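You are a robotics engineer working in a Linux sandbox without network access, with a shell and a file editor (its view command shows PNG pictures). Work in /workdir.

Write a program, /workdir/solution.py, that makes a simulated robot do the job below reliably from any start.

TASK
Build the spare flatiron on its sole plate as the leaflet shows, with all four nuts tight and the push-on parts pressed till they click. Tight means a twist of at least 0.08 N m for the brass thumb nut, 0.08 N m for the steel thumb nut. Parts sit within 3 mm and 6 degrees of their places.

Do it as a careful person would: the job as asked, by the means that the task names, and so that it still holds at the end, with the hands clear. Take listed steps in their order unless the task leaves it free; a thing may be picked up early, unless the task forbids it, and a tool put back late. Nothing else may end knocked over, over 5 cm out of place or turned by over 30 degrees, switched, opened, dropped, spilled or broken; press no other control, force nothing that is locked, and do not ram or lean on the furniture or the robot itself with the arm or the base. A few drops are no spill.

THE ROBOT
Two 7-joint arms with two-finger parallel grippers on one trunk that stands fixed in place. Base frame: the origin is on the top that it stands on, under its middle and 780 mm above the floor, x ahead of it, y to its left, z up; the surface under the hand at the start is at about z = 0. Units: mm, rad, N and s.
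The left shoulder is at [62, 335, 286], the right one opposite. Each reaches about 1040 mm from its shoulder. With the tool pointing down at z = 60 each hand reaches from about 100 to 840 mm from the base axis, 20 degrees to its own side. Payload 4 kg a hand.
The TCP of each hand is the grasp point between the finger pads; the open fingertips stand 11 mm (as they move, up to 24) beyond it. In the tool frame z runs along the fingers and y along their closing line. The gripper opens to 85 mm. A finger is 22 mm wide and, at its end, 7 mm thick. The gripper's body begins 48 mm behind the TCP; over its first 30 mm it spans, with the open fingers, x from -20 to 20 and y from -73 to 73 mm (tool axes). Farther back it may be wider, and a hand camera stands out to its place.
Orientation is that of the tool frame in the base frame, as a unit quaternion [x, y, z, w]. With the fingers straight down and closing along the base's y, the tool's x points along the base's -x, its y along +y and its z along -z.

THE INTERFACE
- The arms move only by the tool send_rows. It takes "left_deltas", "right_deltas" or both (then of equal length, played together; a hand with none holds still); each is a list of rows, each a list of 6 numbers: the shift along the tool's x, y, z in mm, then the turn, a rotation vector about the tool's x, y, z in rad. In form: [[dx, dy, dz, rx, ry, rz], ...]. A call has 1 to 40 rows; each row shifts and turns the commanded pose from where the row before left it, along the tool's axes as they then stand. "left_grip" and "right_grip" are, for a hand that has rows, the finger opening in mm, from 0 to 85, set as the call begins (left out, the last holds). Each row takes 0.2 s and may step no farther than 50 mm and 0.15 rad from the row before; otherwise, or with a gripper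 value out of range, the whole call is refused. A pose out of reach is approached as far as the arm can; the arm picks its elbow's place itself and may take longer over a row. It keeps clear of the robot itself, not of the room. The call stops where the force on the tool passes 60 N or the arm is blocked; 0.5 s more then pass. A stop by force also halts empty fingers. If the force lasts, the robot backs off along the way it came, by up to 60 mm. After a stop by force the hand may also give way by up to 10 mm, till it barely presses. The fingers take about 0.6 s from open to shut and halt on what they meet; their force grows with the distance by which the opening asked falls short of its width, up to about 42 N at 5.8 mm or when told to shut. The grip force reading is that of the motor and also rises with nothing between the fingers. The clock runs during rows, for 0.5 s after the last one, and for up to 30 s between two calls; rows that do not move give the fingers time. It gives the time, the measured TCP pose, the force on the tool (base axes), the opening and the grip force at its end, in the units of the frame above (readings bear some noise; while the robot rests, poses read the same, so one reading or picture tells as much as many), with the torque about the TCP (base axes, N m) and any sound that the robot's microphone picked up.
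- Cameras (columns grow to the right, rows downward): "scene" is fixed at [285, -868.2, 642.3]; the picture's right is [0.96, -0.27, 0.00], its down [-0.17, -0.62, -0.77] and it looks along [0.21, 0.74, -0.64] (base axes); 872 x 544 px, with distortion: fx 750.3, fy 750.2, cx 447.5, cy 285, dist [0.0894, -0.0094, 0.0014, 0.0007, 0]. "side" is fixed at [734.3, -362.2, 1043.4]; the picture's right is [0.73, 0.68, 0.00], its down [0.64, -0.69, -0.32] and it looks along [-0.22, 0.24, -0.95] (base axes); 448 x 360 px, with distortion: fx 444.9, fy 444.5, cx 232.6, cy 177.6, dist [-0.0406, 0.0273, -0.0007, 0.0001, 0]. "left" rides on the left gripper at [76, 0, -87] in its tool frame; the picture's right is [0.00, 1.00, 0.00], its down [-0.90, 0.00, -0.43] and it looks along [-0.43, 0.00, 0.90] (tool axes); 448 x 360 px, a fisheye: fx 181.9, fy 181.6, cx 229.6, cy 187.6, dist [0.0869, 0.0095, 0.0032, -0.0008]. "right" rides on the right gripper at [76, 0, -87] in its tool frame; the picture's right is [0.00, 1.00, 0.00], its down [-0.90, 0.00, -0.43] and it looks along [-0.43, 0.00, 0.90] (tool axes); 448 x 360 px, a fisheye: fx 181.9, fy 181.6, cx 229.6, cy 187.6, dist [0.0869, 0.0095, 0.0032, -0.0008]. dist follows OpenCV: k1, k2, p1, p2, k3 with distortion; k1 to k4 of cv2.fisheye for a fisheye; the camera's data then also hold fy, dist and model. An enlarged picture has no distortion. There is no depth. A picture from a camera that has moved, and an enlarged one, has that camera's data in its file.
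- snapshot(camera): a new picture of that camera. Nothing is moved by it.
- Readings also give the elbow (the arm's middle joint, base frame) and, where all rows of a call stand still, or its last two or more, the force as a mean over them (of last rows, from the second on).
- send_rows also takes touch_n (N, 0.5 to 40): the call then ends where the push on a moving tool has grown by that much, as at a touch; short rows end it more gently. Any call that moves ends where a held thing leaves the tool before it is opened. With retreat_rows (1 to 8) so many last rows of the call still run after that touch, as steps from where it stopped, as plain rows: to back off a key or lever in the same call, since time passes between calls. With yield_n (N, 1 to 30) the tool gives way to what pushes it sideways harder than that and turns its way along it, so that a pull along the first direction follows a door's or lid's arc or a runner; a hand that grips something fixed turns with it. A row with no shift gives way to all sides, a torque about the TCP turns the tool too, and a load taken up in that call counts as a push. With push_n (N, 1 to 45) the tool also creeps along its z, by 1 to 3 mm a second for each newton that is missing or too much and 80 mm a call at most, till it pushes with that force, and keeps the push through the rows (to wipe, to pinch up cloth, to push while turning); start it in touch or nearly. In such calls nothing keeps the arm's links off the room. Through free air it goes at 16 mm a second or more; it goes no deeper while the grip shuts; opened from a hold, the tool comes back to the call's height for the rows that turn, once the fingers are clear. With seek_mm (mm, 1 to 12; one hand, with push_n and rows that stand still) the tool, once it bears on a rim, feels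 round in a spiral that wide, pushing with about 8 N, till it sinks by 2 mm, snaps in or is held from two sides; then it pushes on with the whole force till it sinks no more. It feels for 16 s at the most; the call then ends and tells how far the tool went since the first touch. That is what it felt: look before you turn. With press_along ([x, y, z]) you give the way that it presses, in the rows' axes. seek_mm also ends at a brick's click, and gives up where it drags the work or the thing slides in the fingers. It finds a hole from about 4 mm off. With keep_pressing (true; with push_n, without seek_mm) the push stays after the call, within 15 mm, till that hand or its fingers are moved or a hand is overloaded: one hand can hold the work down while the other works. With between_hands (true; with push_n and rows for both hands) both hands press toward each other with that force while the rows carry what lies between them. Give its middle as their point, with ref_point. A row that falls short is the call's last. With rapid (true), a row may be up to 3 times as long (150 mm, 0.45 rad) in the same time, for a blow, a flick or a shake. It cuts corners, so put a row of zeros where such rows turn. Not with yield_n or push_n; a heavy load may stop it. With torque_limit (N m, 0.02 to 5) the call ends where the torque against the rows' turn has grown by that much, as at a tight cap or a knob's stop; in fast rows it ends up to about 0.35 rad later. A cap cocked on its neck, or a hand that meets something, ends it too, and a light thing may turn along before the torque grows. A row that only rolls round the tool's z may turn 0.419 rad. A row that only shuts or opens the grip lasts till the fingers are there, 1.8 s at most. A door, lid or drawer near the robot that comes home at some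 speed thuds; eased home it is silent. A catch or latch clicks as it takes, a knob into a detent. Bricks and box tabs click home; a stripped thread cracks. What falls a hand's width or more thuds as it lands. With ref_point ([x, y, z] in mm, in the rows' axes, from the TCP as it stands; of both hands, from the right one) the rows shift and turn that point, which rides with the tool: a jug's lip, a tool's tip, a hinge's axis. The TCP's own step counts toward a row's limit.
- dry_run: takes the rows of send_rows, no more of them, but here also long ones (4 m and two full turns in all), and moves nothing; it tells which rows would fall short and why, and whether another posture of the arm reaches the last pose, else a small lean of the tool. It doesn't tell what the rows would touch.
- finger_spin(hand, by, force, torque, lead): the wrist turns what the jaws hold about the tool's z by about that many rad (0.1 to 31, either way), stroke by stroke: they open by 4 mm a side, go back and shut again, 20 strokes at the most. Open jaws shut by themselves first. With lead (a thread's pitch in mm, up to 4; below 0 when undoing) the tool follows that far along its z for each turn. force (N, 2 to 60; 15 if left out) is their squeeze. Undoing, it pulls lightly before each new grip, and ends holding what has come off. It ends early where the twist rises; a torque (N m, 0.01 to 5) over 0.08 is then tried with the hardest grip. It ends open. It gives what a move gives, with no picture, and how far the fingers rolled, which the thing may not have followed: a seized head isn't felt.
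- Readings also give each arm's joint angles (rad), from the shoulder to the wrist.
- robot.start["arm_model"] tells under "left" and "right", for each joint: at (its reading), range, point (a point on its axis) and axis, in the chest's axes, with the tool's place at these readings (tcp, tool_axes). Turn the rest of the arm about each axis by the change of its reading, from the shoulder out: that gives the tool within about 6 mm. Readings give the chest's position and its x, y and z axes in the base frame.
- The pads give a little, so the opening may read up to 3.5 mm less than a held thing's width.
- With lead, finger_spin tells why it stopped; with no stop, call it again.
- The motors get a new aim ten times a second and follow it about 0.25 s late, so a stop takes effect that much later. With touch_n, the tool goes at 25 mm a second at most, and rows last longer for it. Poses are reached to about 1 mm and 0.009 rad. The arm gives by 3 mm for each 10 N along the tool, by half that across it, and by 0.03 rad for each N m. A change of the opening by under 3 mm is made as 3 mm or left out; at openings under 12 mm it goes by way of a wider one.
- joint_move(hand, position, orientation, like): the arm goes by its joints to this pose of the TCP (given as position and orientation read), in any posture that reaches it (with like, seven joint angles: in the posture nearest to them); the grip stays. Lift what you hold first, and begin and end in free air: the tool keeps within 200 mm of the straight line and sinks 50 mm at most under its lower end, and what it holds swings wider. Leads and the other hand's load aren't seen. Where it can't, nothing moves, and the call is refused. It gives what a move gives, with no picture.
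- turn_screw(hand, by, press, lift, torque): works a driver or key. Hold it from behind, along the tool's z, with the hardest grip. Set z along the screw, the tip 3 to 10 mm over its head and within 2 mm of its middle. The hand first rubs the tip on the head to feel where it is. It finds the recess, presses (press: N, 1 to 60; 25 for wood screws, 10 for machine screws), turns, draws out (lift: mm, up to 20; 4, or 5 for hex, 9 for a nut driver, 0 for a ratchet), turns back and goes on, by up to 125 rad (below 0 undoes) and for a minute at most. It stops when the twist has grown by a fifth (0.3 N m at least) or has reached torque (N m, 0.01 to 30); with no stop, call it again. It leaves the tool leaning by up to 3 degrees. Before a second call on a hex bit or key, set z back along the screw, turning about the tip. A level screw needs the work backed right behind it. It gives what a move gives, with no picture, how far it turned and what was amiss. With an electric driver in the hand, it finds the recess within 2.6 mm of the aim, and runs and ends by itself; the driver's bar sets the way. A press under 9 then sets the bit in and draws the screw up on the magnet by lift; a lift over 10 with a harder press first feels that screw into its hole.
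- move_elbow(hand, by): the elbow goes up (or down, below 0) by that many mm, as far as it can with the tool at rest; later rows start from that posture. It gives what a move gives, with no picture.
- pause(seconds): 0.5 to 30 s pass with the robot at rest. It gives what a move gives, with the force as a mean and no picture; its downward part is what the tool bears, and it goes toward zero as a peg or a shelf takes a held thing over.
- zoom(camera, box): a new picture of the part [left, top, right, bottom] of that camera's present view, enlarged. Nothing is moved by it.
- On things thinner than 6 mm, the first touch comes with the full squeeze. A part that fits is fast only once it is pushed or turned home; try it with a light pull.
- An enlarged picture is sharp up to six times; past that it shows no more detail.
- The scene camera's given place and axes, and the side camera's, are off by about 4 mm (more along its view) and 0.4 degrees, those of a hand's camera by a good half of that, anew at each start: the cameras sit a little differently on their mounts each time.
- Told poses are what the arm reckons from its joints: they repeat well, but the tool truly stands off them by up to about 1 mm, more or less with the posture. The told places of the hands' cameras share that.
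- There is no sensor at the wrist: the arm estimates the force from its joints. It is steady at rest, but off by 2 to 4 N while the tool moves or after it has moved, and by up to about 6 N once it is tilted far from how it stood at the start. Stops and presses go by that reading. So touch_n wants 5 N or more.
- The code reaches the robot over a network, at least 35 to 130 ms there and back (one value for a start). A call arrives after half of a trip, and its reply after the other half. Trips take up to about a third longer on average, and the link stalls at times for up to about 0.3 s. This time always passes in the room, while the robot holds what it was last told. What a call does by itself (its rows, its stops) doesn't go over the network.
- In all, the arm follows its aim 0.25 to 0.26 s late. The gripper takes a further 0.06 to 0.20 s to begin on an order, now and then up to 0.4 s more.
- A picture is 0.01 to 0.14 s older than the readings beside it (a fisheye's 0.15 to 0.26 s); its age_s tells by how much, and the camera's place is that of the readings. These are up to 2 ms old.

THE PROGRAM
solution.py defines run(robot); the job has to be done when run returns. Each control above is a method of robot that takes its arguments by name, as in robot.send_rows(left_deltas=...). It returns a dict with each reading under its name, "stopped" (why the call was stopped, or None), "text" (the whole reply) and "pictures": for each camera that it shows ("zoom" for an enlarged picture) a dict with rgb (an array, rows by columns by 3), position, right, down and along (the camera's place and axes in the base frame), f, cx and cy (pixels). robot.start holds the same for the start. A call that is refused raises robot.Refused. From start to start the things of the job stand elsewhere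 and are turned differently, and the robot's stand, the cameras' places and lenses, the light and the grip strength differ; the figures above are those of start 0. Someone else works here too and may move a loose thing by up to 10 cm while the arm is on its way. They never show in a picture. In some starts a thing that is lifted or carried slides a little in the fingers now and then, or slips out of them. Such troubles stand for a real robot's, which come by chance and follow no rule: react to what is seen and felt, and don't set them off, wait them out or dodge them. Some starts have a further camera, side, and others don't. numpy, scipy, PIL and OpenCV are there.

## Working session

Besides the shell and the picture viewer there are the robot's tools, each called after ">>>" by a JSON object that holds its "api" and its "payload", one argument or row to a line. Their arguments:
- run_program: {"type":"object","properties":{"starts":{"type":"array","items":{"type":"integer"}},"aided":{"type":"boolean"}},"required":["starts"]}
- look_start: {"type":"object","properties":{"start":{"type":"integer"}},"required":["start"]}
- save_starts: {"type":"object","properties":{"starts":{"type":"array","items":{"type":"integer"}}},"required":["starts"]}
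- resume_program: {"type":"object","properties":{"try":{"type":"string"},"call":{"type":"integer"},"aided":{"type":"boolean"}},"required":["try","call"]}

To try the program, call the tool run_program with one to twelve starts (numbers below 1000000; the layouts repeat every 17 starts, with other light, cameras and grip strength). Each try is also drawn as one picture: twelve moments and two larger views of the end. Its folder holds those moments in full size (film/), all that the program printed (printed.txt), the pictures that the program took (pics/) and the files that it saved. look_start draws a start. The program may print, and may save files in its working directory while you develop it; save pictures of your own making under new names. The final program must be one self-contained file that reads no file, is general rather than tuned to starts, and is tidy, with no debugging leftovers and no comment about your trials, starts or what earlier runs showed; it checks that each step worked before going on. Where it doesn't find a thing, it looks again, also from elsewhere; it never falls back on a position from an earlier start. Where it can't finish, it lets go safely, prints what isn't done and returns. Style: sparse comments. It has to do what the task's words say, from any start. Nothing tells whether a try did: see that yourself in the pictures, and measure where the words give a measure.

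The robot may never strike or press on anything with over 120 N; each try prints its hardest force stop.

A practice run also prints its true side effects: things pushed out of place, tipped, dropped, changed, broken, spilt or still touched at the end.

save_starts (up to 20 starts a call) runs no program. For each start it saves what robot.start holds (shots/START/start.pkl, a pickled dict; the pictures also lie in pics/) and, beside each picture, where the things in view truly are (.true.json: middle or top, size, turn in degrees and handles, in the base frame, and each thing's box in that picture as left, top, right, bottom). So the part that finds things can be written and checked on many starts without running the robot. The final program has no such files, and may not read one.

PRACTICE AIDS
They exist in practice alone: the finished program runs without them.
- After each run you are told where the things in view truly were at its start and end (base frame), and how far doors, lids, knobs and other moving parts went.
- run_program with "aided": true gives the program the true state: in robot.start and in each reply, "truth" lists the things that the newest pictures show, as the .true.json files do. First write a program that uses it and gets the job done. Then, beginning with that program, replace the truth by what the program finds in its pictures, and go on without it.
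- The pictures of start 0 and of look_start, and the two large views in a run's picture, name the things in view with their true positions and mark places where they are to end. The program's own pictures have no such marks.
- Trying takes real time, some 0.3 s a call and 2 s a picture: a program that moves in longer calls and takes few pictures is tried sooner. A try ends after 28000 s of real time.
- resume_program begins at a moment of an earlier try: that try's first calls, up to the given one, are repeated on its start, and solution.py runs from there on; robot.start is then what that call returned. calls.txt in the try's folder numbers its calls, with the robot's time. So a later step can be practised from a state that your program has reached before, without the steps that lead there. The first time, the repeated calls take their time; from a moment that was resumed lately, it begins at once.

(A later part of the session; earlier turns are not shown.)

```bash
cd /workdir && cat src/e_plan.py
```

```text
PITCHES = rad(np.array([0, 12, -12, 23, -23, 33, -33, 39, -39, 45, -45, 51, -51, 56, -56]))
HEADINGS = rad(np.arange(0, 360, 15))
SLACK, GAP = 10, 1.0


def lifted(T, height):
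    return moved(T, (0, 0, height))


def backed(T, distance):
    return T @ shift(0, 0, -distance)


def between(A, B, long_way, step):
    """Poses from A to B with the hand's lean and heading changing evenly."""
    leans = [swing(-Z, T[:3, 2]) for T in (A, B)]
    a, b = (heading(S.T @ T[:3, 0]) for S, T in zip(leans, (A, B)))
    d = wrap(b - a)
    d -= long_way * np.copysign(2 * np.pi, d)
    u, v = map(rotvec, leans)
    n = int(max(np.linalg.norm((B - A)[:3, 3]) / step, (abs(d) + np.linalg.norm(v - u)) / 0.135)) + 1
    return np.array([pose(turn(u + t * (v - u)) @ downward(a + t * d), (A + t * (B - A))[:3, 3])
                     for t in np.linspace(0, 1, n + 1)])


def arch(heights):
    """The lowest concave line over these heights."""
    out, k = np.array(heights, float), np.arange(len(heights))
    for i in k:
        for j in k[i + 2:]:
            out[i:j] = np.maximum(out[i:j], np.interp(k[i:j], [i, j], [heights[i], heights[j]]))
    return out


class Grasp:
    def __init__(self, body, hold, T, merit):
        self.body, self.hold, self.merit = body, hold, merit
        self.inner = inv(body.pose) @ T
        self.opening = min(hold.width + SLACK, 85)
        self.arm = self.goal = None

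    @property
    def spin(self):
        """The turn about a round part's axis that makes like grasps on it the same."""
        if self.body.kind.turns:
            return np.eye(4)
        way = self.inner[:3, 2]
        return pose(turn(Z, -heading(way if np.hypot(*way[:2]) > 0.02 else self.inner[:3, 1])))

    @property
    def pose(self):
        return self.body.pose @ self.inner

    @property
    def sink(self):
        """How far the fingertips reach below the part's base."""
        ends = [(x, y * self.hold.width / 2, tip(self.hold.width)) for x in (PAD_HALF, -PAD_HALF) for y in (1, -1)]
        return -carry(self.inner, ends)[:, 2].min()


class World:
    """The board, all that is known to stand on or round it, and the ways between."""

    def __init__(self, arms, T):
        self.arms, self.board, self.bodies, self.shunned = arms, Body(BOARD, T), [], []
        hx, hy = BOARD_HALF + [5, 10]
        behind = Shape(500).loft([ring(oblong(260, 150, 1, 1) + [0, hy + 175], -9),
                                  ring(oblong(260, 90, 1, 1) + [0, hy + 235], 310)])
        behind.prism(oblong(150, hy + 200, 1, 1) + [hx + 220, 200], -9, 110)
        behind.prism(oblong(200, 150, 1, 1) + [hx - 50, hy + 220], -9, 110)
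        self.behind = Body(Kind('surroundings', behind, []), T)
        post = Kind('arm base', Shape(500).lathe([(58, 0), (58, 340)], n=12), [])
        self.posts = [Body(post, shift(*arm.shoulder[:2], 0)) for arm in arms]

    @property
    def floors(self):
        """The heights of the table, the board and the rests on it."""
        return self.board.pose[2, 3] + np.array([-BOARD_THICKNESS, 0, SOLE_THICKNESS])

    def floor(self, points, margin=1.2):
        local = carry(inv(self.board.pose), points)
        top = self.board.pose[2, 3]
        return np.where((np.abs(local[..., :2]) < BOARD_HALF + margin).all(-1), top, top - BOARD_THICKNESS)

    def clearance(self, poses, balls, skip=(), cap=8.0, bodies=None):
        """For each pose, how far the balls that ride with it stay from everything."""
        points = carry_all(poses, balls[:, :3]) if balls.ndim == 2 else balls[..., :3]
        radii = np.broadcast_to(balls[..., 3], points.shape[:2])
        gaps = np.full(radii.shape, float(cap))
        for body in [self.board, self.behind, *self.posts, *self.bodies] if bodies is None else bodies:
            if body in skip:
                continue
            if body is self.board:
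                gaps = np.minimum(gaps, points[..., 2] - radii - body.pose[2, 3] + BOARD_THICKNESS)
            corners = carry(body.pose, body.shape.corners)
            near = points[..., 2] - radii < corners[:, 2].max() + cap
            for k in (0, 1):
                near &= (points[..., k] + radii > corners[:, k].min() - cap) & (points[..., k] - radii < corners[:, k].max() + cap)
            if near.any():
                gaps[near] = np.minimum(gaps[near], body.shape.distance(carry(inv(body.pose), points[near])) - radii[near])
        return gaps.min(1)

    def postures(self, arm, poses):
        """The best joint angles for each pose, and their merit (below 0: none will do)."""
        q, room, elbow, wrist = arm.solve(poses)
        merit = np.minimum(room, 0.55) + 0.45 - 0.22 * np.abs(np.tile(SWIVELS, 2)) - 0.12 * (q[..., 5] < 0)
        merit -= np.maximum(0, 0.3 - np.abs(q[..., 5]))
        good = room > 0.09
        links = [wrist[good] + t * (elbow - wrist)[good] for t in (0.2, 0.45, 0.7, 1)] + [(elbow[good] + arm.shoulder) / 2]
        balls = np.concatenate([np.stack(links, 1), np.full((good.sum(), 5, 1), 65.0)], -1)
        good[good] = (self.clearance(None, balls, bodies=[self.behind]) > 0) & (balls[..., 2].min(1) > 170)
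        merit = np.where(good, np.maximum(merit, 0.01), -1)
        i, k = np.arange(len(poses)), merit.argmax(1)
        return q[i, k], merit[i, k], elbow[i, k]

    def perch(self, arm, T):
        """T, shifted level toward or from the shoulder as far as it takes to be well within reach."""
        inward = unit((arm.shoulder - T[:3, 3]) * [1, 1, 0])
        poses = np.array([moved(T, d * inward) for d in (0, 40, -40, 80, -80, 120, -120, 170, -170, 220)])
        return poses[np.minimum(self.postures(arm, poses)[1], 0.6).argmax()]

    def route(self, arm, goal, balls, skip, step):
        """Paths from the hand to the goal, as low as is safe, the likelier first."""
        options = []
        for long_way in (0, 1):
            path = between(arm.aim, goal, long_way, step)
            room = arm.solve(path, SWIVELS[3:6])[1]
            room = room[:, :3] if arm.reading('joint angles')[5] > 0 else room[:, 3:]
            q7 = arm.solve(path, [0.0])[0][:, 0, 6]
            jumps = np.abs(np.diff(q7)).max() > 2
            options.append((jumps + (room.max(1).min() < 0.05) + 0.5 * long_way, path))
        for _, path in sorted(options, key=lambda o: o[0]):
            raises = np.r_[0:100:10, 100:260:25]
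            grid = np.array([lifted(T, h) for T in path for h in raises])
            low = (carry_all(grid, balls[:, :3])[..., 2] - balls[:, 3]).min(1) < self.floors[1] + 26
            tight = (low | (self.clearance(grid, balls, skip, 15) < 14)).reshape(len(path), -1)
            need = np.where(tight, np.r_[raises[1:], raises[-1]], 0).max(1)
            need = np.maximum(need, np.maximum(np.r_[need[1:], 0], np.r_[0, need[:-1]]))
            over = [lifted(T, h) for T, h in zip(path, arch(need))]
            yield over[:1] * (2 if need[0] else 0) + over[1:] + ([over[-1], goal] if need[-1] else [])

    def grasps(self, body, wanted, shallow):
        """Ways to pinch the body; wanted(hold, way) picks by the way the hand points, in the part's axes."""
        R, found = body.pose[:3, :3], []
        for hold in body.kind.holds:
            if hold.line is None:
                level = unit(np.cross(Z, R[:, 2])) if body.tilt > 0.05 else unit(np.cross(R[:, 2], X))
                lines = [turn(R[:, 2], a) @ level for a in HEADINGS]
            else:
                lines = [R @ hold.line, -R @ hold.line]
            for line in lines:
                if abs(line[2]) > 0.55:
                    continue
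                down = unit(line * line[2] - Z)
                ways = [turn(line, a) @ down for a in PITCHES]
                if abs(line @ R[:, 2]) < 0.01 and body.tilt < 0.7:
                    ways = [-R[:, 2]] + [w for w in ways if angle(w, -R[:, 2]) > 0.05]
                for way in ways:
                    if wanted(hold, way @ R):
                        found += self.pad_places(body, hold, np.c_[np.cross(line, way), line, way], shallow)
        return found

    def pad_places(self, body, hold, R, shallow):
        """For a hand turned to R, the best depth at each offset along the pads' width."""
        middle = carry(body.pose, hold.middle)
        x, _, z = ((carry(body.pose, hold.patch) - middle) @ R).T
        s, e = np.meshgrid(np.arange(-12, 12.1, 2), np.arange(-2, 14.1, 0.5), indexing='ij')
        inside = (np.abs(x - s[..., None]) < PAD_HALF - 0.4) & (z < e[..., None] - 0.2)
        n = np.maximum(inside.sum(-1), 1)
        mx, mz = inside @ x / n, inside @ z / n
        cover = np.sqrt(12 * np.maximum(inside @ (x * x + z * z) / n - mx * mx - mz * mz, 0))
        bite = np.minimum(e - mz, PAD_HALF - np.abs(mx - s))
        ends = [(a, side * (hold.width / 2 + b), 0) for a in (-PAD_HALF, 0, PAD_HALF) for side in (1, -1)
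                for b in (0, SLACK / 2, SLACK / 2 + PAD_THICK)]
        ends = middle + (np.stack([s, 0 * s, e], -1)[..., None, :] + ends) @ R.T
        sink = -carry(inv(body.pose), ends)[..., 2].min(-1)
        good = (ends[..., 2] - self.floor(ends) > GAP).all(-1) & (cover > 3.5) & (bite > 1.1)
        merit = np.minimum(cover, 16) / 4 + np.minimum(bite, 5) / 1.5 - np.abs(s) / 15 - e / 50
        merit = np.where(good, merit - shallow * np.maximum(sink + GAP, 0), -99)
        return [Grasp(body, hold, pose(R, middle + R @ [s[i, j], 0, e[i, j] - tip(hold.width)]), merit[i, j])
                for i, j in enumerate(merit.argmax(1)) if merit[i, j] > 0]

    def rate(self, arm, poses, grasp, skip=(), lift=0.0):
        """The merit of standing at each pose with the fingers parted (-99: not possible)."""
        merit = self.postures(arm, poses)[1]
        good = merit > 0
        above = np.array([lifted(T, lift) if lift else backed(T, 45) for T in poses[good]]).reshape(-1, 4, 4)
        merit[good] = np.minimum(merit[good], self.postures(arm, above)[1])
        good = merit > 0
        balls = gripper_balls(grasp.opening, grasp.hold.width)
        free = np.zeros(len(poses))
        ground = self.clearance(poses[good], balls, bodies=[self.board])
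        body = self.clearance(poses[good], balls[balls[:, 3] > 5], bodies=[self.board]) - 2
        free[good] = np.min([self.clearance(poses[good], balls, [self.board, *skip], 5), body, np.where(ground > 0.5, 5, 0)], 0)
        return np.where(good & (free > 0.6), 4 * merit + 2 * np.sqrt(np.maximum(free, 0)), -99)

    def best_goal(self, arm, grasp, goals, lift):
        """The merit of the best pose among goals(grasp), and that pose."""
        places, bonus = goals(grasp)
        merits = self.rate(arm, places @ grasp.inner, grasp, [grasp.body], lift) + bonus
        return merits.max(), places[merits.argmax()]

    def choose(self, grasps, goals, active, lift):
        """The best of the grasps, with an arm and a goal; goals(grasp) gives poses of the part and their bonus."""
        options = []
        for arm in self.arms:
            for hold in dict.fromkeys(g.hold for g in grasps):
                same = [g for g in grasps if g.hold is hold]
                poses = np.array([g.pose for g in same])
                for g, T, merit in zip(same, poses, self.rate(arm, poses, same[0])):
                    if merit > 0:
                        ease = (arm is active) * (1.2 - 0.35 * apart(arm.aim, T)[1]) - 1.2 * angle(T[:3, 2], -Z)
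                        ease += 2.5 * (arm is self.arms[0])
                        ease -= 3 * sum(a is arm and apart(F, T)[0] < 25 and apart(F, T)[1] < 0.5 for a, F in self.shunned)
                        options.append((g.merit + merit + ease, arm, g))
        best, seen = (-50, None), {}
        for merit, arm, g in sorted(options, key=lambda o: -o[0]):
            if merit + 8.5 < best[0] or len(seen) > 200:
                break
            key = arm.side, ((g.spin @ g.inner).round(2) + 0.0).tobytes()
            if key not in seen:
                worth, goal = self.best_goal(arm, g, goals, lift)
                seen[key] = worth, goal @ inv(g.spin)
            if merit + seen[key][0] > best[0]:
                best = merit + seen[key][0], (g, arm, seen[key][1] @ g.spin)
        if best[1] is None:
            return None
        g, g.arm, g.goal = best[1]
        return g
```

```bash
cd /workdir && cat src/f_find.py
```

```text
# Colours as they show when the board's wood shows as given here, and how far their lightness strays.
PAINTS = {'wood': (0.815, 0.66, 0.485, 0.3), 'red': (0.97, 0.32, 0.35, 0.4), 'brass': (0.69, 0.54, 0.2, 0.5),
          'yellow': (0.87, 0.72, 0.27, 0.4), 'brown': (0.55, 0.39, 0.31, 0.35), 'beige': (0.85, 0.77, 0.59, 0.35),
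          'white': (0.95, 0.93, 0.85, 0.3), 'metal': (0.64, 0.62, 0.58, 0.6), 'black': (0.26, 0.255, 0.25, 0.55),
          'green': (0.34, 0.54, 0.33, 0.5), 'blue': (0.3, 0.47, 0.8, 0.45), 'orange': (0.93, 0.5, 0.18, 0.4),
          'grey': (0.52, 0.51, 0.51, 0.35)}
POSSIBLE, LIKELY, CERTAIN = 0.48, 0.56, 0.62


def likeness(tints, colour):
    light, *hue = tint(PAINTS[colour][:3])
    share = np.clip(tints[..., 1:] @ hue / (np.dot(hue, hue) + 1e-6), 0.6, 1.3)
    off = np.square(tints[..., 1:] - share[..., None] * hue).sum(-1) / (0.13 + 0.1 * np.linalg.norm(hue)) ** 2
    return 1 / (1 + off + np.square((tints[..., 0] - light) / PAINTS[colour][3]) / 2)


def balance(views, board):
    """Gains that bring the board's wood to its known colour."""
    points = carry(board, np.mgrid[-360:361:8, -150:151:8, 0:1].reshape(3, -1).T)
    seen = np.vstack([view.pick(view.rgb, view.project(points))[view.inside(view.project(points))] for view in views])
    return PAINTS['wood'][:3] / np.median(seen[woody(seen[None])[0]], 0)


def woody(rgb):
    hue, saturation, _ = cv2.split(cv2.cvtColor(rgb.astype(np.float32) / 255, cv2.COLOR_RGB2HSV))
    return (hue > 20) & (hue < 55) & (saturation > 0.25) & (saturation < 0.7)


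def skin_in_sight(shape, eye):
    skin = shape.skin
    k = np.flatnonzero(np.sum(unit(eye - skin[:, :3]) * skin[:, 3:], 1) > 0.4)
    return k[~shape.blocks(skin[k, :3], eye) & (shape.colours[k] != '')]


def colour_match(shape, T, views, screens=()):
    """How like its colours the shape's skin looks, each point in the view that suits it best."""
    best = np.full(len(shape.skin), np.nan)
    for view in views:
        k = skin_in_sight(shape, carry(inv(T), view.eye))
        k = k[view.shows(carry(T, shape.skin[k, :3]), screens)]
        for colour in set(shape.colours[k]):
            same = k[shape.colours[k] == colour]
            best[same] = np.fmax(best[same], likeness(view.tints(carry(T, shape.skin[same, :3])), colour))
    return float(np.nanmean(best)) if np.isfinite(best).any() else 0.0


@lru_cache(None)
def rests(kind):
    """The turns in which a part lies steadily on something level."""
    if kind.large and kind is not HANDLE:
        return [np.eye(3)]
    corners = kind.shape.corners - kind.shape.skin[:, :3].mean(0)
    downs = np.unique(ConvexHull(corners).equations[:, :3].round(3), axis=0)
    if kind.turns == 0:
        downs = np.c_[np.hypot(*downs[:, :2].T), 0 * downs[:, 0], downs[:, 2]]
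    found = []
    for down in sorted(unit(downs), key=lambda d: (corners @ d).max()):
        R = swing(down, -Z)
        ways = (0, np.pi) if kind.turns == 0 else HEADINGS[::3]
        nearby = unit([(t * np.cos(a), t * np.sin(a), -1) for a in ways for t in (0.15, 0.3)]) @ R
        if (corners @ nearby.T).max(0).min() > (corners @ down).max() and all(angle(R[2], F[2]) > 0.4 for F in found):
            found.append(R)
    return found


def at_rest(kind, R):
    """The nearest way for the part to rest on something level."""
    ups = [F[2] for F in rests(kind)]
    if kind.turns == 0:
        ups = [turn(Z, heading(R[2])) @ [np.hypot(*up[:2]), 0, up[2]] for up in ups]
    return swing(R @ max(ups, key=lambda up: up @ R[2]), Z) @ R


def resting(kind, R, place):
    """The pose with this turn that has the part's middle over the place and its underside on it."""
    return pose(R, np.r_[place[:2] - (R @ kind.middle)[:2], place[2] - (kind.shape.corners @ R[2]).min()])


def flipped(kind, T):
    return T @ pose(turn(X, np.pi), (0, 0, kind.size[2]))


class Stencil:
    """The level edges and the skin of a resting part as seen from above, round a point well inside its colour."""

    def __init__(self, kind, R, leaning):
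        self.R, self.leaning = R, leaning
        shape, eye = kind.shape, kind.middle + 1e4 * R[2]
        k = shape.contour(eye)
        edges = shape.edges[k[np.abs(shape.edges[k, 3:6] @ R[2]) < 0.5]]
        points = edges[:, :3] @ R.T
        chosen = well_spread(points[:, :2], 36)
        k = skin_in_sight(shape, eye)
        self.colour = max(set(shape.colours[k]), key=list(shape.colours[k]).count)
        skin = shape.skin[k[shape.colours[k] == self.colour], :3] @ R.T
        inner = np.linalg.norm(skin[:, None, :2] - points[:, :2], axis=-1).min(1)
        anchor = skin[np.argmax(np.minimum(inner, 8) - 0.05 * np.linalg.norm(skin - skin.mean(0), axis=1))]
        self.origin = np.r_[anchor[:2], (shape.corners @ R[2]).min()]
        self.height = anchor[2] - self.origin[2]
        self.points, self.skin = points[chosen] - self.origin, thinned(skin, 12) - self.origin
        self.ways = heading((edges[chosen, 3:6] @ R.T).T) + np.pi / 2
        self.span = np.linalg.norm(self.points[:, :2], axis=1).max()
        self.round = kind.turns == 0 and abs(R[2, 2]) > 0.99


@lru_cache(None)
def stencils(kind):
    found = [Stencil(kind, R, False) for R in rests(kind)]
    for flat in found[:3 if kind.turns == 0 else 1]:
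        axes = (Y,) if flat.round else (Y, -Y) if kind.turns == 0 else (Y, -Y, X, -X)
        found += [Stencil(kind, turn(axis, min(0.42, 9 / kind.radius)) @ flat.R, True) for axis in axes]
    return found


class Sweep:
    """Edge directions and the least glaring colour that the views show, at each point of a grid over the board."""

    def __init__(self, views, frame, low, high, cell):
        self.frame, self.low, self.cell = frame, np.array(low, float), np.array([cell, cell, 2 * cell])
        xs, ys, zs = (np.arange(a, b, s) for a, b, s in zip(low, high, self.cell))
        self.plane = np.stack(np.meshgrid(xs, ys, [0.0], indexing='ij'), -1)[:, :, 0]
        size = len(zs), len(xs), len(ys)
        self.edges, count = np.zeros(size + (2,), np.float32), np.zeros(size + (1,), np.float32)
        self.tints = np.full(size + (3,), 9, np.float32)
        for view in views:
            image = tint(cv2.GaussianBlur(view.rgb * view.gains, (0, 0), cell / view.grain(view.subject) / 2.7))
            for k, z in enumerate(zs):
                i, j = 8 * np.argwhere(view.shows(carry(frame, self.plane[::8, ::8] + z * Z).reshape(-1, 3))
                                       .reshape(self.plane[::8, ::8].shape[:2])).T
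                if len(i) < 4:
                    continue
                box = k, slice(max(0, i.min() - 8), i.max() + 8), slice(max(0, j.min() - 8), j.max() + 8)
                uv = view.project(carry(frame, self.plane[box[1:]] + z * Z))
                tints, seen = view.pick(image, uv), view.inside(uv)[..., None]
                gx, gy = (cv2.Sobel(tints, -1, a, b, scale=1 / 8) for a, b in ((0, 1), (1, 0)))
                xx, yy, xy = (cv2.GaussianBlur(g.sum(-1), (0, 0), 0.7) for g in (gx * gx, gy * gy, gx * gy))
                self.edges[box] += seen * np.stack([xx - yy, 2 * xy], -1) / (xx + yy + 0.04 ** 2)[..., None]
                count[box] += seen
                self.tints[box] = np.where(seen & (tints[..., :1] < self.tints[box][..., :1]), tints, self.tints[box])
        self.edges /= np.maximum(count, 1.5)
        self.strength = np.abs(self.edges).sum(-1)

    def floors(self, bodies):
        """For each cell, the layer at which the table or the bodies on it end."""
        floor = np.zeros(self.plane.shape[:2], np.uint8)
        for body in bodies:
            corners = (carry(inv(self.frame) @ body.pose, body.shape.corners) - self.low) / self.cell
            for piece in np.split(corners, body.shape.ends[:-1]):
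                mask = cv2.fillConvexPoly(0 * floor, cv2.convexHull(piece[:, 1::-1].round().astype(np.int32)), 1)
                floor = np.maximum(floor, mask * np.uint8(np.clip(round(piece[:, 2].max()), 0, 255)))
        return floor

    def heights(self, floor, point, radius):
        """The heights at which a part of this size may rest at the point."""
        middle = (carry(inv(self.frame), point) - self.low)[:2] / self.cell[0]
        low, high = (np.clip(middle + d / self.cell[0], 0, np.subtract(floor.shape, 1)).astype(int) for d in (-radius, radius))
        layers = [int(k) for k, _ in Counter(floor[low[0]:high[0] + 1, low[1]:high[1] + 1].ravel()).most_common(2)]
        return self.frame[2, 3] + self.low[2] + self.cell[2] * np.unique(layers + [np.mean(layers)])

    def find(self, kind, floor, allowed):
        """The likeliest poses of such a part, resting on the floor or leaning on its steps."""
        found, paints = [], {}
        layers = np.arange(len(self.tints))
        for stencil in stencils(kind):
            if stencil.colour not in paints:
                paints[stencil.colour] = likeness(self.tints, stencil.colour).astype(np.float32)
            paint = paints[stencil.colour]
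            side = 2 * int(0.7 * stencil.span / self.cell[0]) + 1
            low, high = (grow(floor, np.ones((side, side))) for grow in (cv2.erode, cv2.dilate))
            k = layers[:, None, None]
            if stencil.leaning:
                free = (k >= low) & (k <= low + 1) & (high > low + 1)
            else:
                free = (k == floor) | (k == high)
            top = np.minimum(layers + int(round(stencil.height / self.cell[2])), layers[-1])
            busy = np.array([cv2.blur(strength, (side, side)) for strength in self.strength])
            hope = ((paint * np.minimum(busy, 0.3))[top] * free * allowed).ravel()
            n = 1 if stencil.round else int(np.pi * stencil.span / self.cell[0] / 1.2)
            cells = np.flatnonzero(hope > 0.03)
            cells = cells[np.argsort(-hope[cells])[:int(stencil.span * (3e3 if stencil.leaning else 1e4) / n)]]
            if not len(cells):
                continue
            strides, scores = np.array([paint.shape[2], 1, paint[0].size]), []
            for yaw in np.arange(n) * 2 * np.pi / n:
                edge, skin = (cells[:, None] + np.round(p @ turn(Z, -yaw) / self.cell).astype(int) @ strides
                              for p in (stencil.points, stencil.skin))
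                ways = np.c_[np.cos(2 * (stencil.ways + yaw)), np.sin(2 * (stencil.ways + yaw))].astype(np.float32)
                outline = self.edges.reshape(-1, 2).take(edge, 0, mode='clip').reshape(len(cells), -1) @ ways.ravel()
                scores.append(outline / len(ways) * (0.3 + paint.take(skin, mode='clip').mean(1)))
            scores = np.array(scores)
            places = np.transpose(np.unravel_index(cells, paint.shape))[:, [1, 2, 0]] * self.cell + self.low
            for _ in range(3):
                a, k = np.unravel_index(scores.argmax(), scores.shape)
                T = self.frame @ pose(turn(Z, a * 2 * np.pi / n), places[k]) @ pose(stencil.R, -stencil.origin)
                found.append((scores[a, k], T))
                scores[:, np.linalg.norm(places[:, :2] - places[k, :2], axis=1) < stencil.span] = -1
        return [T for score, T in sorted(found, key=lambda f: -f[0])[:10] if score > 0.2]


def overlap(a, b):
    """The share of either body's skin that lies well inside the other."""
    if np.linalg.norm(a.middle - b.middle) > a.kind.radius + b.kind.radius:
        return 0.0
    skins = [(q, carry(inv(q.pose) @ p.pose, thinned(p.shape.skin, 200)[:, :3])) for p, q in ((a, b), (b, a))]
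    same = np.linalg.norm(a.middle - b.middle) < min(a.kind.size.min(), b.kind.size.min()) * 0.6
    return max(same, *(np.mean(q.shape.distance(points) < -1.5) for q, points in skins))


def judged(kind, T, views, screens):
    """The body at this pose, rated by its edges in their weakest direction, the contrast across them and its colours."""
    body, rows = Body(kind, T), [np.zeros((0, 6))]
    for view in views:
        points, normals, _, weight, worth = edge_gaps(kind.shape, T, [view], 0.8, screens)
        if len(points):
            step = np.square(view.tints(points + 1.2 * normals) - view.tints(points - 1.2 * normals)).sum(1)
            rows.append(np.c_[normals, weight, worth, step / (step + 0.15 ** 2)])
    normals, (weight, worth, contrast) = np.vstack(rows)[:, :3], np.vstack(rows)[:, 3:].T
    if len(worth) > 10:
        whole, borne = ((normals.T * w) @ normals + 0.02 * w.sum() * np.eye(3) for w in (worth, worth * weight))
        weakest = np.linalg.eigvals(np.linalg.solve(whole, borne)).real.min()
        colour, lean = colour_match(kind.shape, T, views, screens), angle(at_rest(kind, T[:3, :3])[2], T[2, :3])
        body.score = 0.4 * weakest + 0.25 * colour + 0.35 * contrast.mean() - 0.1 * min(lean, 0.4)
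        body.evidence = worth @ (weight + 0.3 * colour - 0.58)
    return body


def showing(views, point, border):
    return [view for view in views if view.inside(view.project(point), border / view.grain(point))]


def upside_down(body, views):
    """Whether the socket shows at the other end than the pose has it; None if no view shows an end."""
    kind, votes = body.kind, []
    rim = Shape(0.3).mark(circle(kind.socket), 0, side=-1)
    for view in views:
        facing = unit(view.eye - body.middle) @ body.pose[:3, 2]
        T = flipped(kind, body.pose) if facing > 0 else body.pose
        if abs(facing) > 0.45 and view.shows(carry(T, rim.edges[:, :3])).mean() > 0.7:
            T = fit(kind.shape, T, [view], (1.5, 1, 0.7, 0.5), [1, 1, 1, 0.01, 0.01, 0.01])
            votes.append(facing * (support(rim, T, [view]) - 0.35))
            say('  end', kind.name, facing, support(rim, T, [view]))  #dev
    return sum(votes) > 0 if votes else None


def refined(body, views, screens, floors, reach):
    """The pose that fits the pictures: resting level on one of the floors, unless they show the part leaning."""
    kind, lean = body.kind, min(0.2, 4 / body.kind.radius)
    reaches = [r for r in (6, 4.5, 3, 2, 1.5, 1, 0.7) if r <= reach]
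    free = fit(kind.shape, body.pose, views, reaches, [3, 3, 2, lean, lean, 0.2], screens=screens)
    best = support(kind.shape, free, views, screens) - 0.06, free
    for T in (free, body.pose):
        R, middle = at_rest(kind, T[:3, :3]), carry(T, kind.middle)
        T = min((resting(kind, R, np.r_[middle[:2], z]) for z in floors), key=lambda L: abs(carry(L, kind.middle) - middle)[2])
        T = fit(kind.shape, T, views, reaches[-5:] + [0.5], [3, 3, 0.5, 1e-4, 1e-4, 0.2], screens=screens)
        best = max(best, (support(kind.shape, T, views, screens), T), key=lambda b: b[0])
    T = best[1]
    if kind.turns:
        return T
    R = swing(body.pose[:3, 2], T[:3, 2]) @ body.pose[:3, :3]
    return pose(R, carry(T, kind.middle) - R @ kind.middle)


def turned_over(kind, place, views, heights):
    """The few poses, of all in which such a part can rest near the place, whose edges best meet the pictures'."""
    step, span = 0.9 + kind.radius / 25, 4 + 0.45 * kind.radius
    shifts = np.array([(x, y, z - heights[0]) for x in np.arange(-span, span, step) for y in np.arange(-span, span, step)
                       for z in heights if np.hypot(x, y) < span])
    slides, found = [(view.project(place + shifts) - view.project(place))[:, None] for view in views], []
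    for R in rests(kind):
        n = 1 if kind.turns == 0 and abs(R[2, 2]) > 0.99 else int(8 + 1.3 * kind.radius)
        for yaw in np.arange(n) * 2 * np.pi / n:
            T, score = resting(kind, turn(Z, yaw) @ R, np.r_[place[:2], heights[0]]), np.zeros(len(shifts))
            for view, slide in zip(views, slides):
                e = kind.shape.edges[kind.shape.contour(carry(inv(T), view.eye), 70)]
                points = carry(T, e[:, :3])
                double = view.across(points, e[:, 3:6] @ T[:3, :3].T)[1]
                t = view.pick(view.tensor(0.45 * step / view.grain(place)), view.project(points) + slide)
                score += np.mean(np.maximum(np.sum(t[..., :2] * double, -1), 0) / (t[..., 2] + 0.04 ** 2), 1)
            found.append((score.max(), moved(T, shifts[score.argmax()])))
    return [T for _, T in sorted(found, key=lambda f: -f[0])[:7]]


def candidates(kind, poses, focus, views, screens, heights, most):
    """The best fits of such a part at the focus and at the likeliest places among these poses."""
    lean, found, places = min(0.2, 4 / kind.radius), [], []

    def tried(T):
        near, reaches = showing(views, carry(T, kind.middle), -kind.radius / 2), (6,) * kind.large + (3, 3, 2, 1.5, 1, 1)
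        return judged(kind, fit(kind.shape, T, near, reaches, [3, 3, 2, lean, lean, 0.2], screens=screens), near, screens)

    rough = sorted(map(tried, poses), key=lambda b: -b.score)
    for place in focus + [b.middle for b in rough if b.score > 0.4]:
        if len(places) < most + len(focus) and all(np.linalg.norm(place - p) > 0.6 * kind.radius for p in places):
            places.append(place)
            rivals = [b for b in rough if np.linalg.norm(b.middle - place) < 0.6 * kind.radius]
            if kind.large:
                poses = [b.pose @ pose(turn(Z, np.pi)) for b in rivals[:1]]
            else:
                poses = turned_over(kind, place, showing(views, place, 0)[:3], heights(place, kind.radius))
            found.append(max(rivals + [tried(T) for T in poses], key=lambda b: b.evidence))
    return found


def search(views, world, kinds, region, hints=(), focus=()):
    """Finds parts of these kinds in a region of the board's frame; gives them and the runners-up."""
    board, found, leads, local = world.board, [], [], len(views) <= 2
    for large, cell, height in ((True, 3, 90), (False, 1.5, 45)):
        others, options = world.bodies + found, []
        wanted = [kind for kind in kinds if kind.large == large and not (large and focus)]
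        if not wanted:
            continue
        height += local * max(carry(inv(board.pose) @ b.pose, b.shape.corners)[:, 2].max() for b in others)
        sweep = Sweep(views, board.pose, (*region[0], -BOARD_THICKNESS), (*region[1], height), cell)
        floor, allowed = sweep.floors([board] + others), local or large or sweep.floors(others) == 0
        screens = [(b.shape, b.pose, -1) for b in others]
        for kind in wanted:
            poses = sweep.find(kind, floor, allowed) + [b.pose for b in hints if b.kind is kind]
            options += candidates(kind, poses, list(focus), views, screens, partial(sweep.heights, floor), 3 - local - len(focus))
        search.options = getattr(search, 'options', []) + options  #dev
        for body in sorted(options, key=lambda b: (b.score < LIKELY, -b.evidence)):
            clashes = [b for b in world.bodies + found + leads if overlap(body, b) > 0.1]
            if body.score < POSSIBLE or any(b in others or b.kind is body.kind for b in clashes):
                continue
            if body.score < LIKELY or any(b in clashes or large and b.kind is body.kind for b in found):
                leads.append(body)
            else:
                body.pose = refined(body, showing(views, body.middle, -body.kind.radius / 2), screens, world.floors, 2)
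                found.append(body)
    return found, leads


def find_board(views):
    """The board's rough pose: the oblong of wood that has the sole plate in its place."""
    cell, half, corner = 4, 108, np.array([-400, -1000, BOARD_THICKNESS])
    grid = corner + cell * np.stack(np.mgrid[:450, :500, :1], -1)[:, :, 0]
    votes, count = np.zeros(grid.shape[:2], np.float32), 0
    for view in views:
        uv = view.project(grid)
        seen = view.inside(uv) & ((grid - view.eye) @ view.camera[:3, 2] > 0)
        votes += seen * (2 * woody(view.pick(view.rgb, uv)) - 1)
        count += seen
    votes /= np.maximum(count, 1)
    best = -np.inf, None
    for yaw in rad(np.arange(0, 360, 1.5)):
        R, pattern = turn(Z, yaw), np.zeros((2 * half + 1,) * 2, np.float32)
        for line, weight in ((oblong(*BOARD_HALF + 20, 1), -1), (oblong(*BOARD_HALF, 1), 1), (SOLE_LINE + SOLE_PLACE[:2, 3], -3)):
            cv2.fillConvexPoly(pattern, (line @ R[1::-1, :2].T / cell + half).round().astype(np.int32), weight)
        _, score, _, (j, i) = cv2.minMaxLoc(cv2.matchTemplate(votes, pattern, cv2.TM_CCORR))
        best = max(best, (score / np.prod(2 * BOARD_HALF / cell), pose(R, grid[i + half, j + half])), key=lambda b: b[0])
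    say('board', best[0], best[1][:3, 3], np.degrees(heading(best[1][:3, 0])))  #dev
    return best[1] if best[0] > 0.15 else None
```

```bash
cd /workdir && cat src/g_scout.py
```

```text
class Mover:
    """Takes the hands about, one at a time; held is the grasp in the active one."""

    def __init__(self, rig, world):
        self.rig, self.world, self.active, self.held = rig, world, None, None

    def park(self, arm):
        side = np.sign(arm.shoulder[1])
        T = pose(downward(side * 0.4), arm.shoulder + [300, side * 130, 45])
        if apart(arm.aim, T)[0] > 20:
            self.travel(arm, T)

    def take_over(self, arm):
        if arm is not self.active:
            for other in self.rig.arms:
                if other is not arm:
                    self.park(other)
            self.active = arm

    def travel(self, arm, goal, grip=None, still=0):
        """Takes the hand to the goal, over whatever lies between."""
        width = max(arm.width, grip or 0)
        balls, skip = gripper_balls(5 * round(width / 5), 5 * round(min(arm.width, grip or 85) / 5)), []
        if self.held:
            body = self.held.body
            load = np.c_[carry(inv(self.held.inner), body.kind.balls[:, :3]), np.ones(len(body.kind.balls))]
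            balls, skip = np.vstack([balls, load]), [body]
        if grip is not None and abs(grip - arm.width) > 3:
            raised = np.array([lifted(arm.aim, h) for h in range(0, 150, 10)])
            k = np.argmax(self.world.clearance(raised, balls) > 4)
            if k:
                self.go(arm, raised[k], step=20)
        self.mind_elbow(arm)
        posture = self.world.postures(arm, goal[None])[0][0]
        change = np.abs(posture - arm.reading('joint angles'))
        if abs(posture[1]) < 0.3:
            change[:3] *= 0.4
        ways = [self.glide, self.leap] if self.held or change.max() < 1.0 else [self.leap, self.glide]
        if not any(way(arm, goal, balls, skip, grip=grip, step=24 if self.held else 45, still=still) for way in ways):
            self.world.shunned.append((arm, goal))
            raise Trouble('the arm found no way')

    def glide(self, arm, goal, balls, skip, **options):
        for path in self.world.route(arm, goal, balls, skip, options['step']):
            if arm.can_follow(path):
                self.go(arm, *path, **options)
                return True
        return False

    def leap(self, arm, goal, balls, skip, still, **options):
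        """Goes up, across by the joints, and down again."""
        height = 60 + max(carry(b.pose, b.shape.corners)[:, 2].max() for b in self.world.bodies if b not in skip)
        start, end = (self.world.perch(arm, lifted(T, max(0, height - (carry(T, balls[:, :3])[:, 2] - balls[:, 3]).min())))
                      for T in (arm.aim, goal))
        return (self.glide(arm, start, balls, skip, **options)
                and arm.swing_to(end, self.world.postures(arm, goal[None])[0][0])
                and self.glide(arm, goal, balls, skip, still=still, **options))

    def mind_elbow(self, arm):
        arm.raise_elbow(self.world.postures(arm, arm.aim[None])[2][0, 2])

    def holding(self):
        return self.held is not None and self.active.width > self.held.hold.width - 5

    def go(self, arm, *poses, **options):
        reply = arm.move(*poses, **options)
        if self.held and not self.holding():
            raise Trouble('the part left the fingers')
        if reply['stopped'] or apart(arm.pose, poses[-1])[0] > 6:
            raise Trouble(reply['stopped'] or 'the hand fell short')

    def vantage(self, arm, hover, offsets, balls, skip=()):
        """Of the poses at these offsets (hand's axes) from the hover, those that the hand can take."""
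        poses = np.array([lifted(T, max(0, hover[2, 3] - T[2, 3])) for T in (hover @ shift(*o) for o in offsets)])
        halfway = np.array([moved(T, (hover - T)[:3, 3] / 2) for T in poses])
        free = np.minimum(*(self.world.clearance(p, balls, skip) for p in (poses, halfway)))
        return poses[(self.world.postures(arm, poses)[1] > 0) & (free > 3)]


class Scout(Mover):
    """Keeps track of the board, the iron (the fixed bodies) and the loose parts."""

    def __init__(self, rig):
        super().__init__(rig, World(rig.arms, sight_board(rig)))
        self.sole = Body(SOLE, self.world.board.pose @ SOLE_PLACE)
        self.fixed, self.leads, self.gains = [self.sole, Body(JIG, self.world.board.pose)], [], np.ones(3)
        self.world.bodies, self.surveys = list(self.fixed), 0

    def prepare(self):
        """Calibrates each hand's camera, over the board if the fingers do not stand out where the hand is."""
        for arm in self.rig.arms:
            if not arm.calibrate():
                self.take_over(arm)
                self.travel(arm, pose(downward(0), carry(self.world.board.pose, (0, -30, 220))))
                if not arm.calibrate():
                    raise Hopeless(f'the {arm.side} camera does not show the fingers')

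    @property
    def loose(self):
        return [body for body in self.world.bodies if body not in self.fixed]

    def screens(self, *but):
        return [(b.shape, b.pose, 0.3) for b in self.world.bodies if b not in but]

    def look(self, arm, point, radius):
        view = arm.look(point, radius)
        if view:
            view.gains = self.gains
        return [view] if view else []

    def stereo(self, point, radius, distance, axis=(0, 0, 0)):
        """Two enlarged pictures of the place from well apart; with an axis, from along it."""
        leans = [turn(turn(Z, a) @ X, tilt) for tilt in (0.15, 0.35, 0.55) for a in HEADINGS[::2]]
        poses = np.array([pose(L @ downward(a), point) for L in leans for a in HEADINGS[::2]]) @ shift(-20, 0, -distance)
        rays = unit((poses @ MOUNT)[:, :3, 3] - point)
        sight = np.concatenate([point + rays[:, None] * np.arange(30, 150, 10)[:, None], np.full((len(rays), 12, 1), 12)], -1)
        worth = self.world.clearance(None, sight, cap=0) / 5 - 3 * np.arccos(rays[:, 2]) ** 2 + 6 * np.minimum(np.abs(rays @ axis), 0.62)
        worth -= 99 * (self.world.clearance(poses, gripper_balls(85, 0), cap=20) < 15)
        pairs = 6 * np.minimum(np.arccos(np.clip(rays @ rays.T, -1, 1)), 0.8)
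        pairs -= 0.5 * np.arccos(np.clip(poses[:, :3, 0] @ poses[:, :3, 0].T, -1, 1))
        options = []
        for arm in self.rig.arms:
            merit = self.world.postures(arm, poses)[1]
            merit = np.where(merit > 0, merit, -99) + worth
            way = np.array([0.3 * twist + distance / 500 for distance, twist in (apart(arm.aim, T) for T in poses)])
            total = pairs + merit + (merit - way)[:, None]
            options.append((total.max() + 0.6 * (arm is self.active) + 0.6 * (arm is self.rig.arms[0]), arm,
                            np.unravel_index(total.argmax(), total.shape)))
        merit, arm, pair = max(options, key=lambda o: o[0])
        if merit < -50:
            return self.stereo(point, radius, distance + 50, axis) if distance < 200 else []
        self.take_over(arm)
        views = []
        for T in poses[list(pair)]:
            self.travel(arm, T, grip=85, still=3)
            views += self.look(arm, point, radius)
        return views

    def survey(self):
        """Looks over the board and round it; each time with other, and more, views."""
        world, views, more = self.world, [], min(self.surveys, 2)
        self.surveys += 1
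        low, high = -BOARD_HALF - [70 + 50 * more, 65], BOARD_HALF + [70 + 50 * more, 20]
        for i, x in enumerate(np.linspace(low[0] + 110, high[0] - 110, 4 + more)):
            for y in np.linspace(high[1] - 110 + 25 * more, low[1] + 115 - 25 * more, 2 + (more > 0))[::(-1) ** i]:
                views += self.stereo(carry(world.board.pose, (x, y, 0)), 125, 235)
        T = fit(BOARD.shape, world.board.pose, views, (20, 14, 10, 7, 4, 3, 2, 1, 1), [20, 20, 0.3, 1e-4, 1e-4, 0.03])
        self.displace([world.board, world.behind, *self.fixed], T @ inv(world.board.pose))
        self.gains = balance(views, T)
        for view in views:
            view.gains = self.gains
        say('survey', T[:3, 3], np.degrees(heading(T[:3, 0])), support(BOARD.shape, T, views), support(SOLE.shape, self.sole.pose, views), self.gains * 255)  #dev
        world.bodies, self.leads = list(self.fixed), []
        self.review(views, (low, high), False)

    @staticmethod
    def displace(bodies, change):
        for body in bodies:
            body.pose = change @ body.pose

    def review(self, views, region, on_top):
        """Adds what the views show of the parts that are not surely known."""
        needed = Counter(step.kind for step in LEAFLET.values())
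        wanted = needed - Counter(b.kind for b in self.world.bodies if b.sure or b in self.fixed)
        found, leads = search(views, self.world, wanted.elements(), region, on_top)
        self.world.bodies += found
        self.leads += leads
        for body in found:
            body.sure = body.kind.large
        report('review', found, leads, views, self.screens(*found))  #dev
        return found

    def look_round(self, point, radius, axis=(0, 0, 0)):
        """Renews what is known to lie within the radius of the point."""
        views = self.stereo(point, radius + 15, 45 + 1.5 * radius, axis)
        if len(views) < 2:
            return views, []
        self.leads = [b for b in self.leads if np.linalg.norm(b.middle - point) > 0.4 * radius]
        for body in self.loose:
            if np.linalg.norm(body.middle - point) < radius and len(showing(views, body, 5)) == 2:
                screens = self.screens(body)
                if not body.sure or support(body.shape, refined(body, views, screens, self.world.floors, 3), views, screens, 0.8) < 0.35:
                    self.world.bodies.remove(body)
                    self.leads += [body] * int(not body.sure and np.linalg.norm(body.middle - point) > 0.4 * radius)
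        middle = carry(inv(self.world.board.pose), point)[:2]
        return views, self.review(views, (middle - radius - 10, middle + radius + 10), True)

    def examine(self, body):
        """Makes sure from close by what lies where the body was seen, and which way round."""
        if body.kind.large:
            return self.look_round(body.middle, 125)
        lying = body.kind.socket and abs(body.pose[2, 2]) < 0.7
        views, found = self.look_round(body.middle, 35, body.pose[:3, 2] * bool(lying))
        for part in found:
            wrong = upside_down(part, views) if part.kind.socket else part.kind is SPACER and part.tilt > np.pi / 2
            part.sure = wrong is not None and len(showing(views, part, part.kind.radius)) == 2 and part.score > 0.38
            if wrong:
                part.pose = flipped(part.kind, part.pose)

    def find(self, kind):
        """A loose part of this kind, as seen from close by."""
        for renew in range(5):
            if renew == 2:
                self.look_round(carry(self.sole.pose, (0, 0, 30)), 125)
            elif renew:
                self.survey()
            for _ in range(5):
                options = [b for b in self.loose + self.leads if b.kind is kind]
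                if not options:
                    break
                body = max(options, key=lambda b: (b.sure, b in self.loose, b.score))
                if body.sure:
                    return body
                self.leads = [b for b in self.leads if b is not body]
                self.examine(body)
        raise Hopeless(f'no {kind.name} is to be seen')


def sight_board(rig):
    """The board's rough pose, from all cameras; the hands draw aside if it does not show."""
    pictures = rig.robot.start['pictures']
    for _ in range(3):
        T = find_board([View(picture, told_camera(picture)) for picture in pictures.values()])
        if T is not None:
            return T
        for arm in rig.arms:
            arm.move(moved(arm.aim, (0, 60 * np.sign(arm.shoulder[1]), 40)), still=3)
        pictures = {name: rig.call('snapshot', camera=name)['pictures'][name] for name in pictures}
    raise Hopeless('the board is not to be seen')
```

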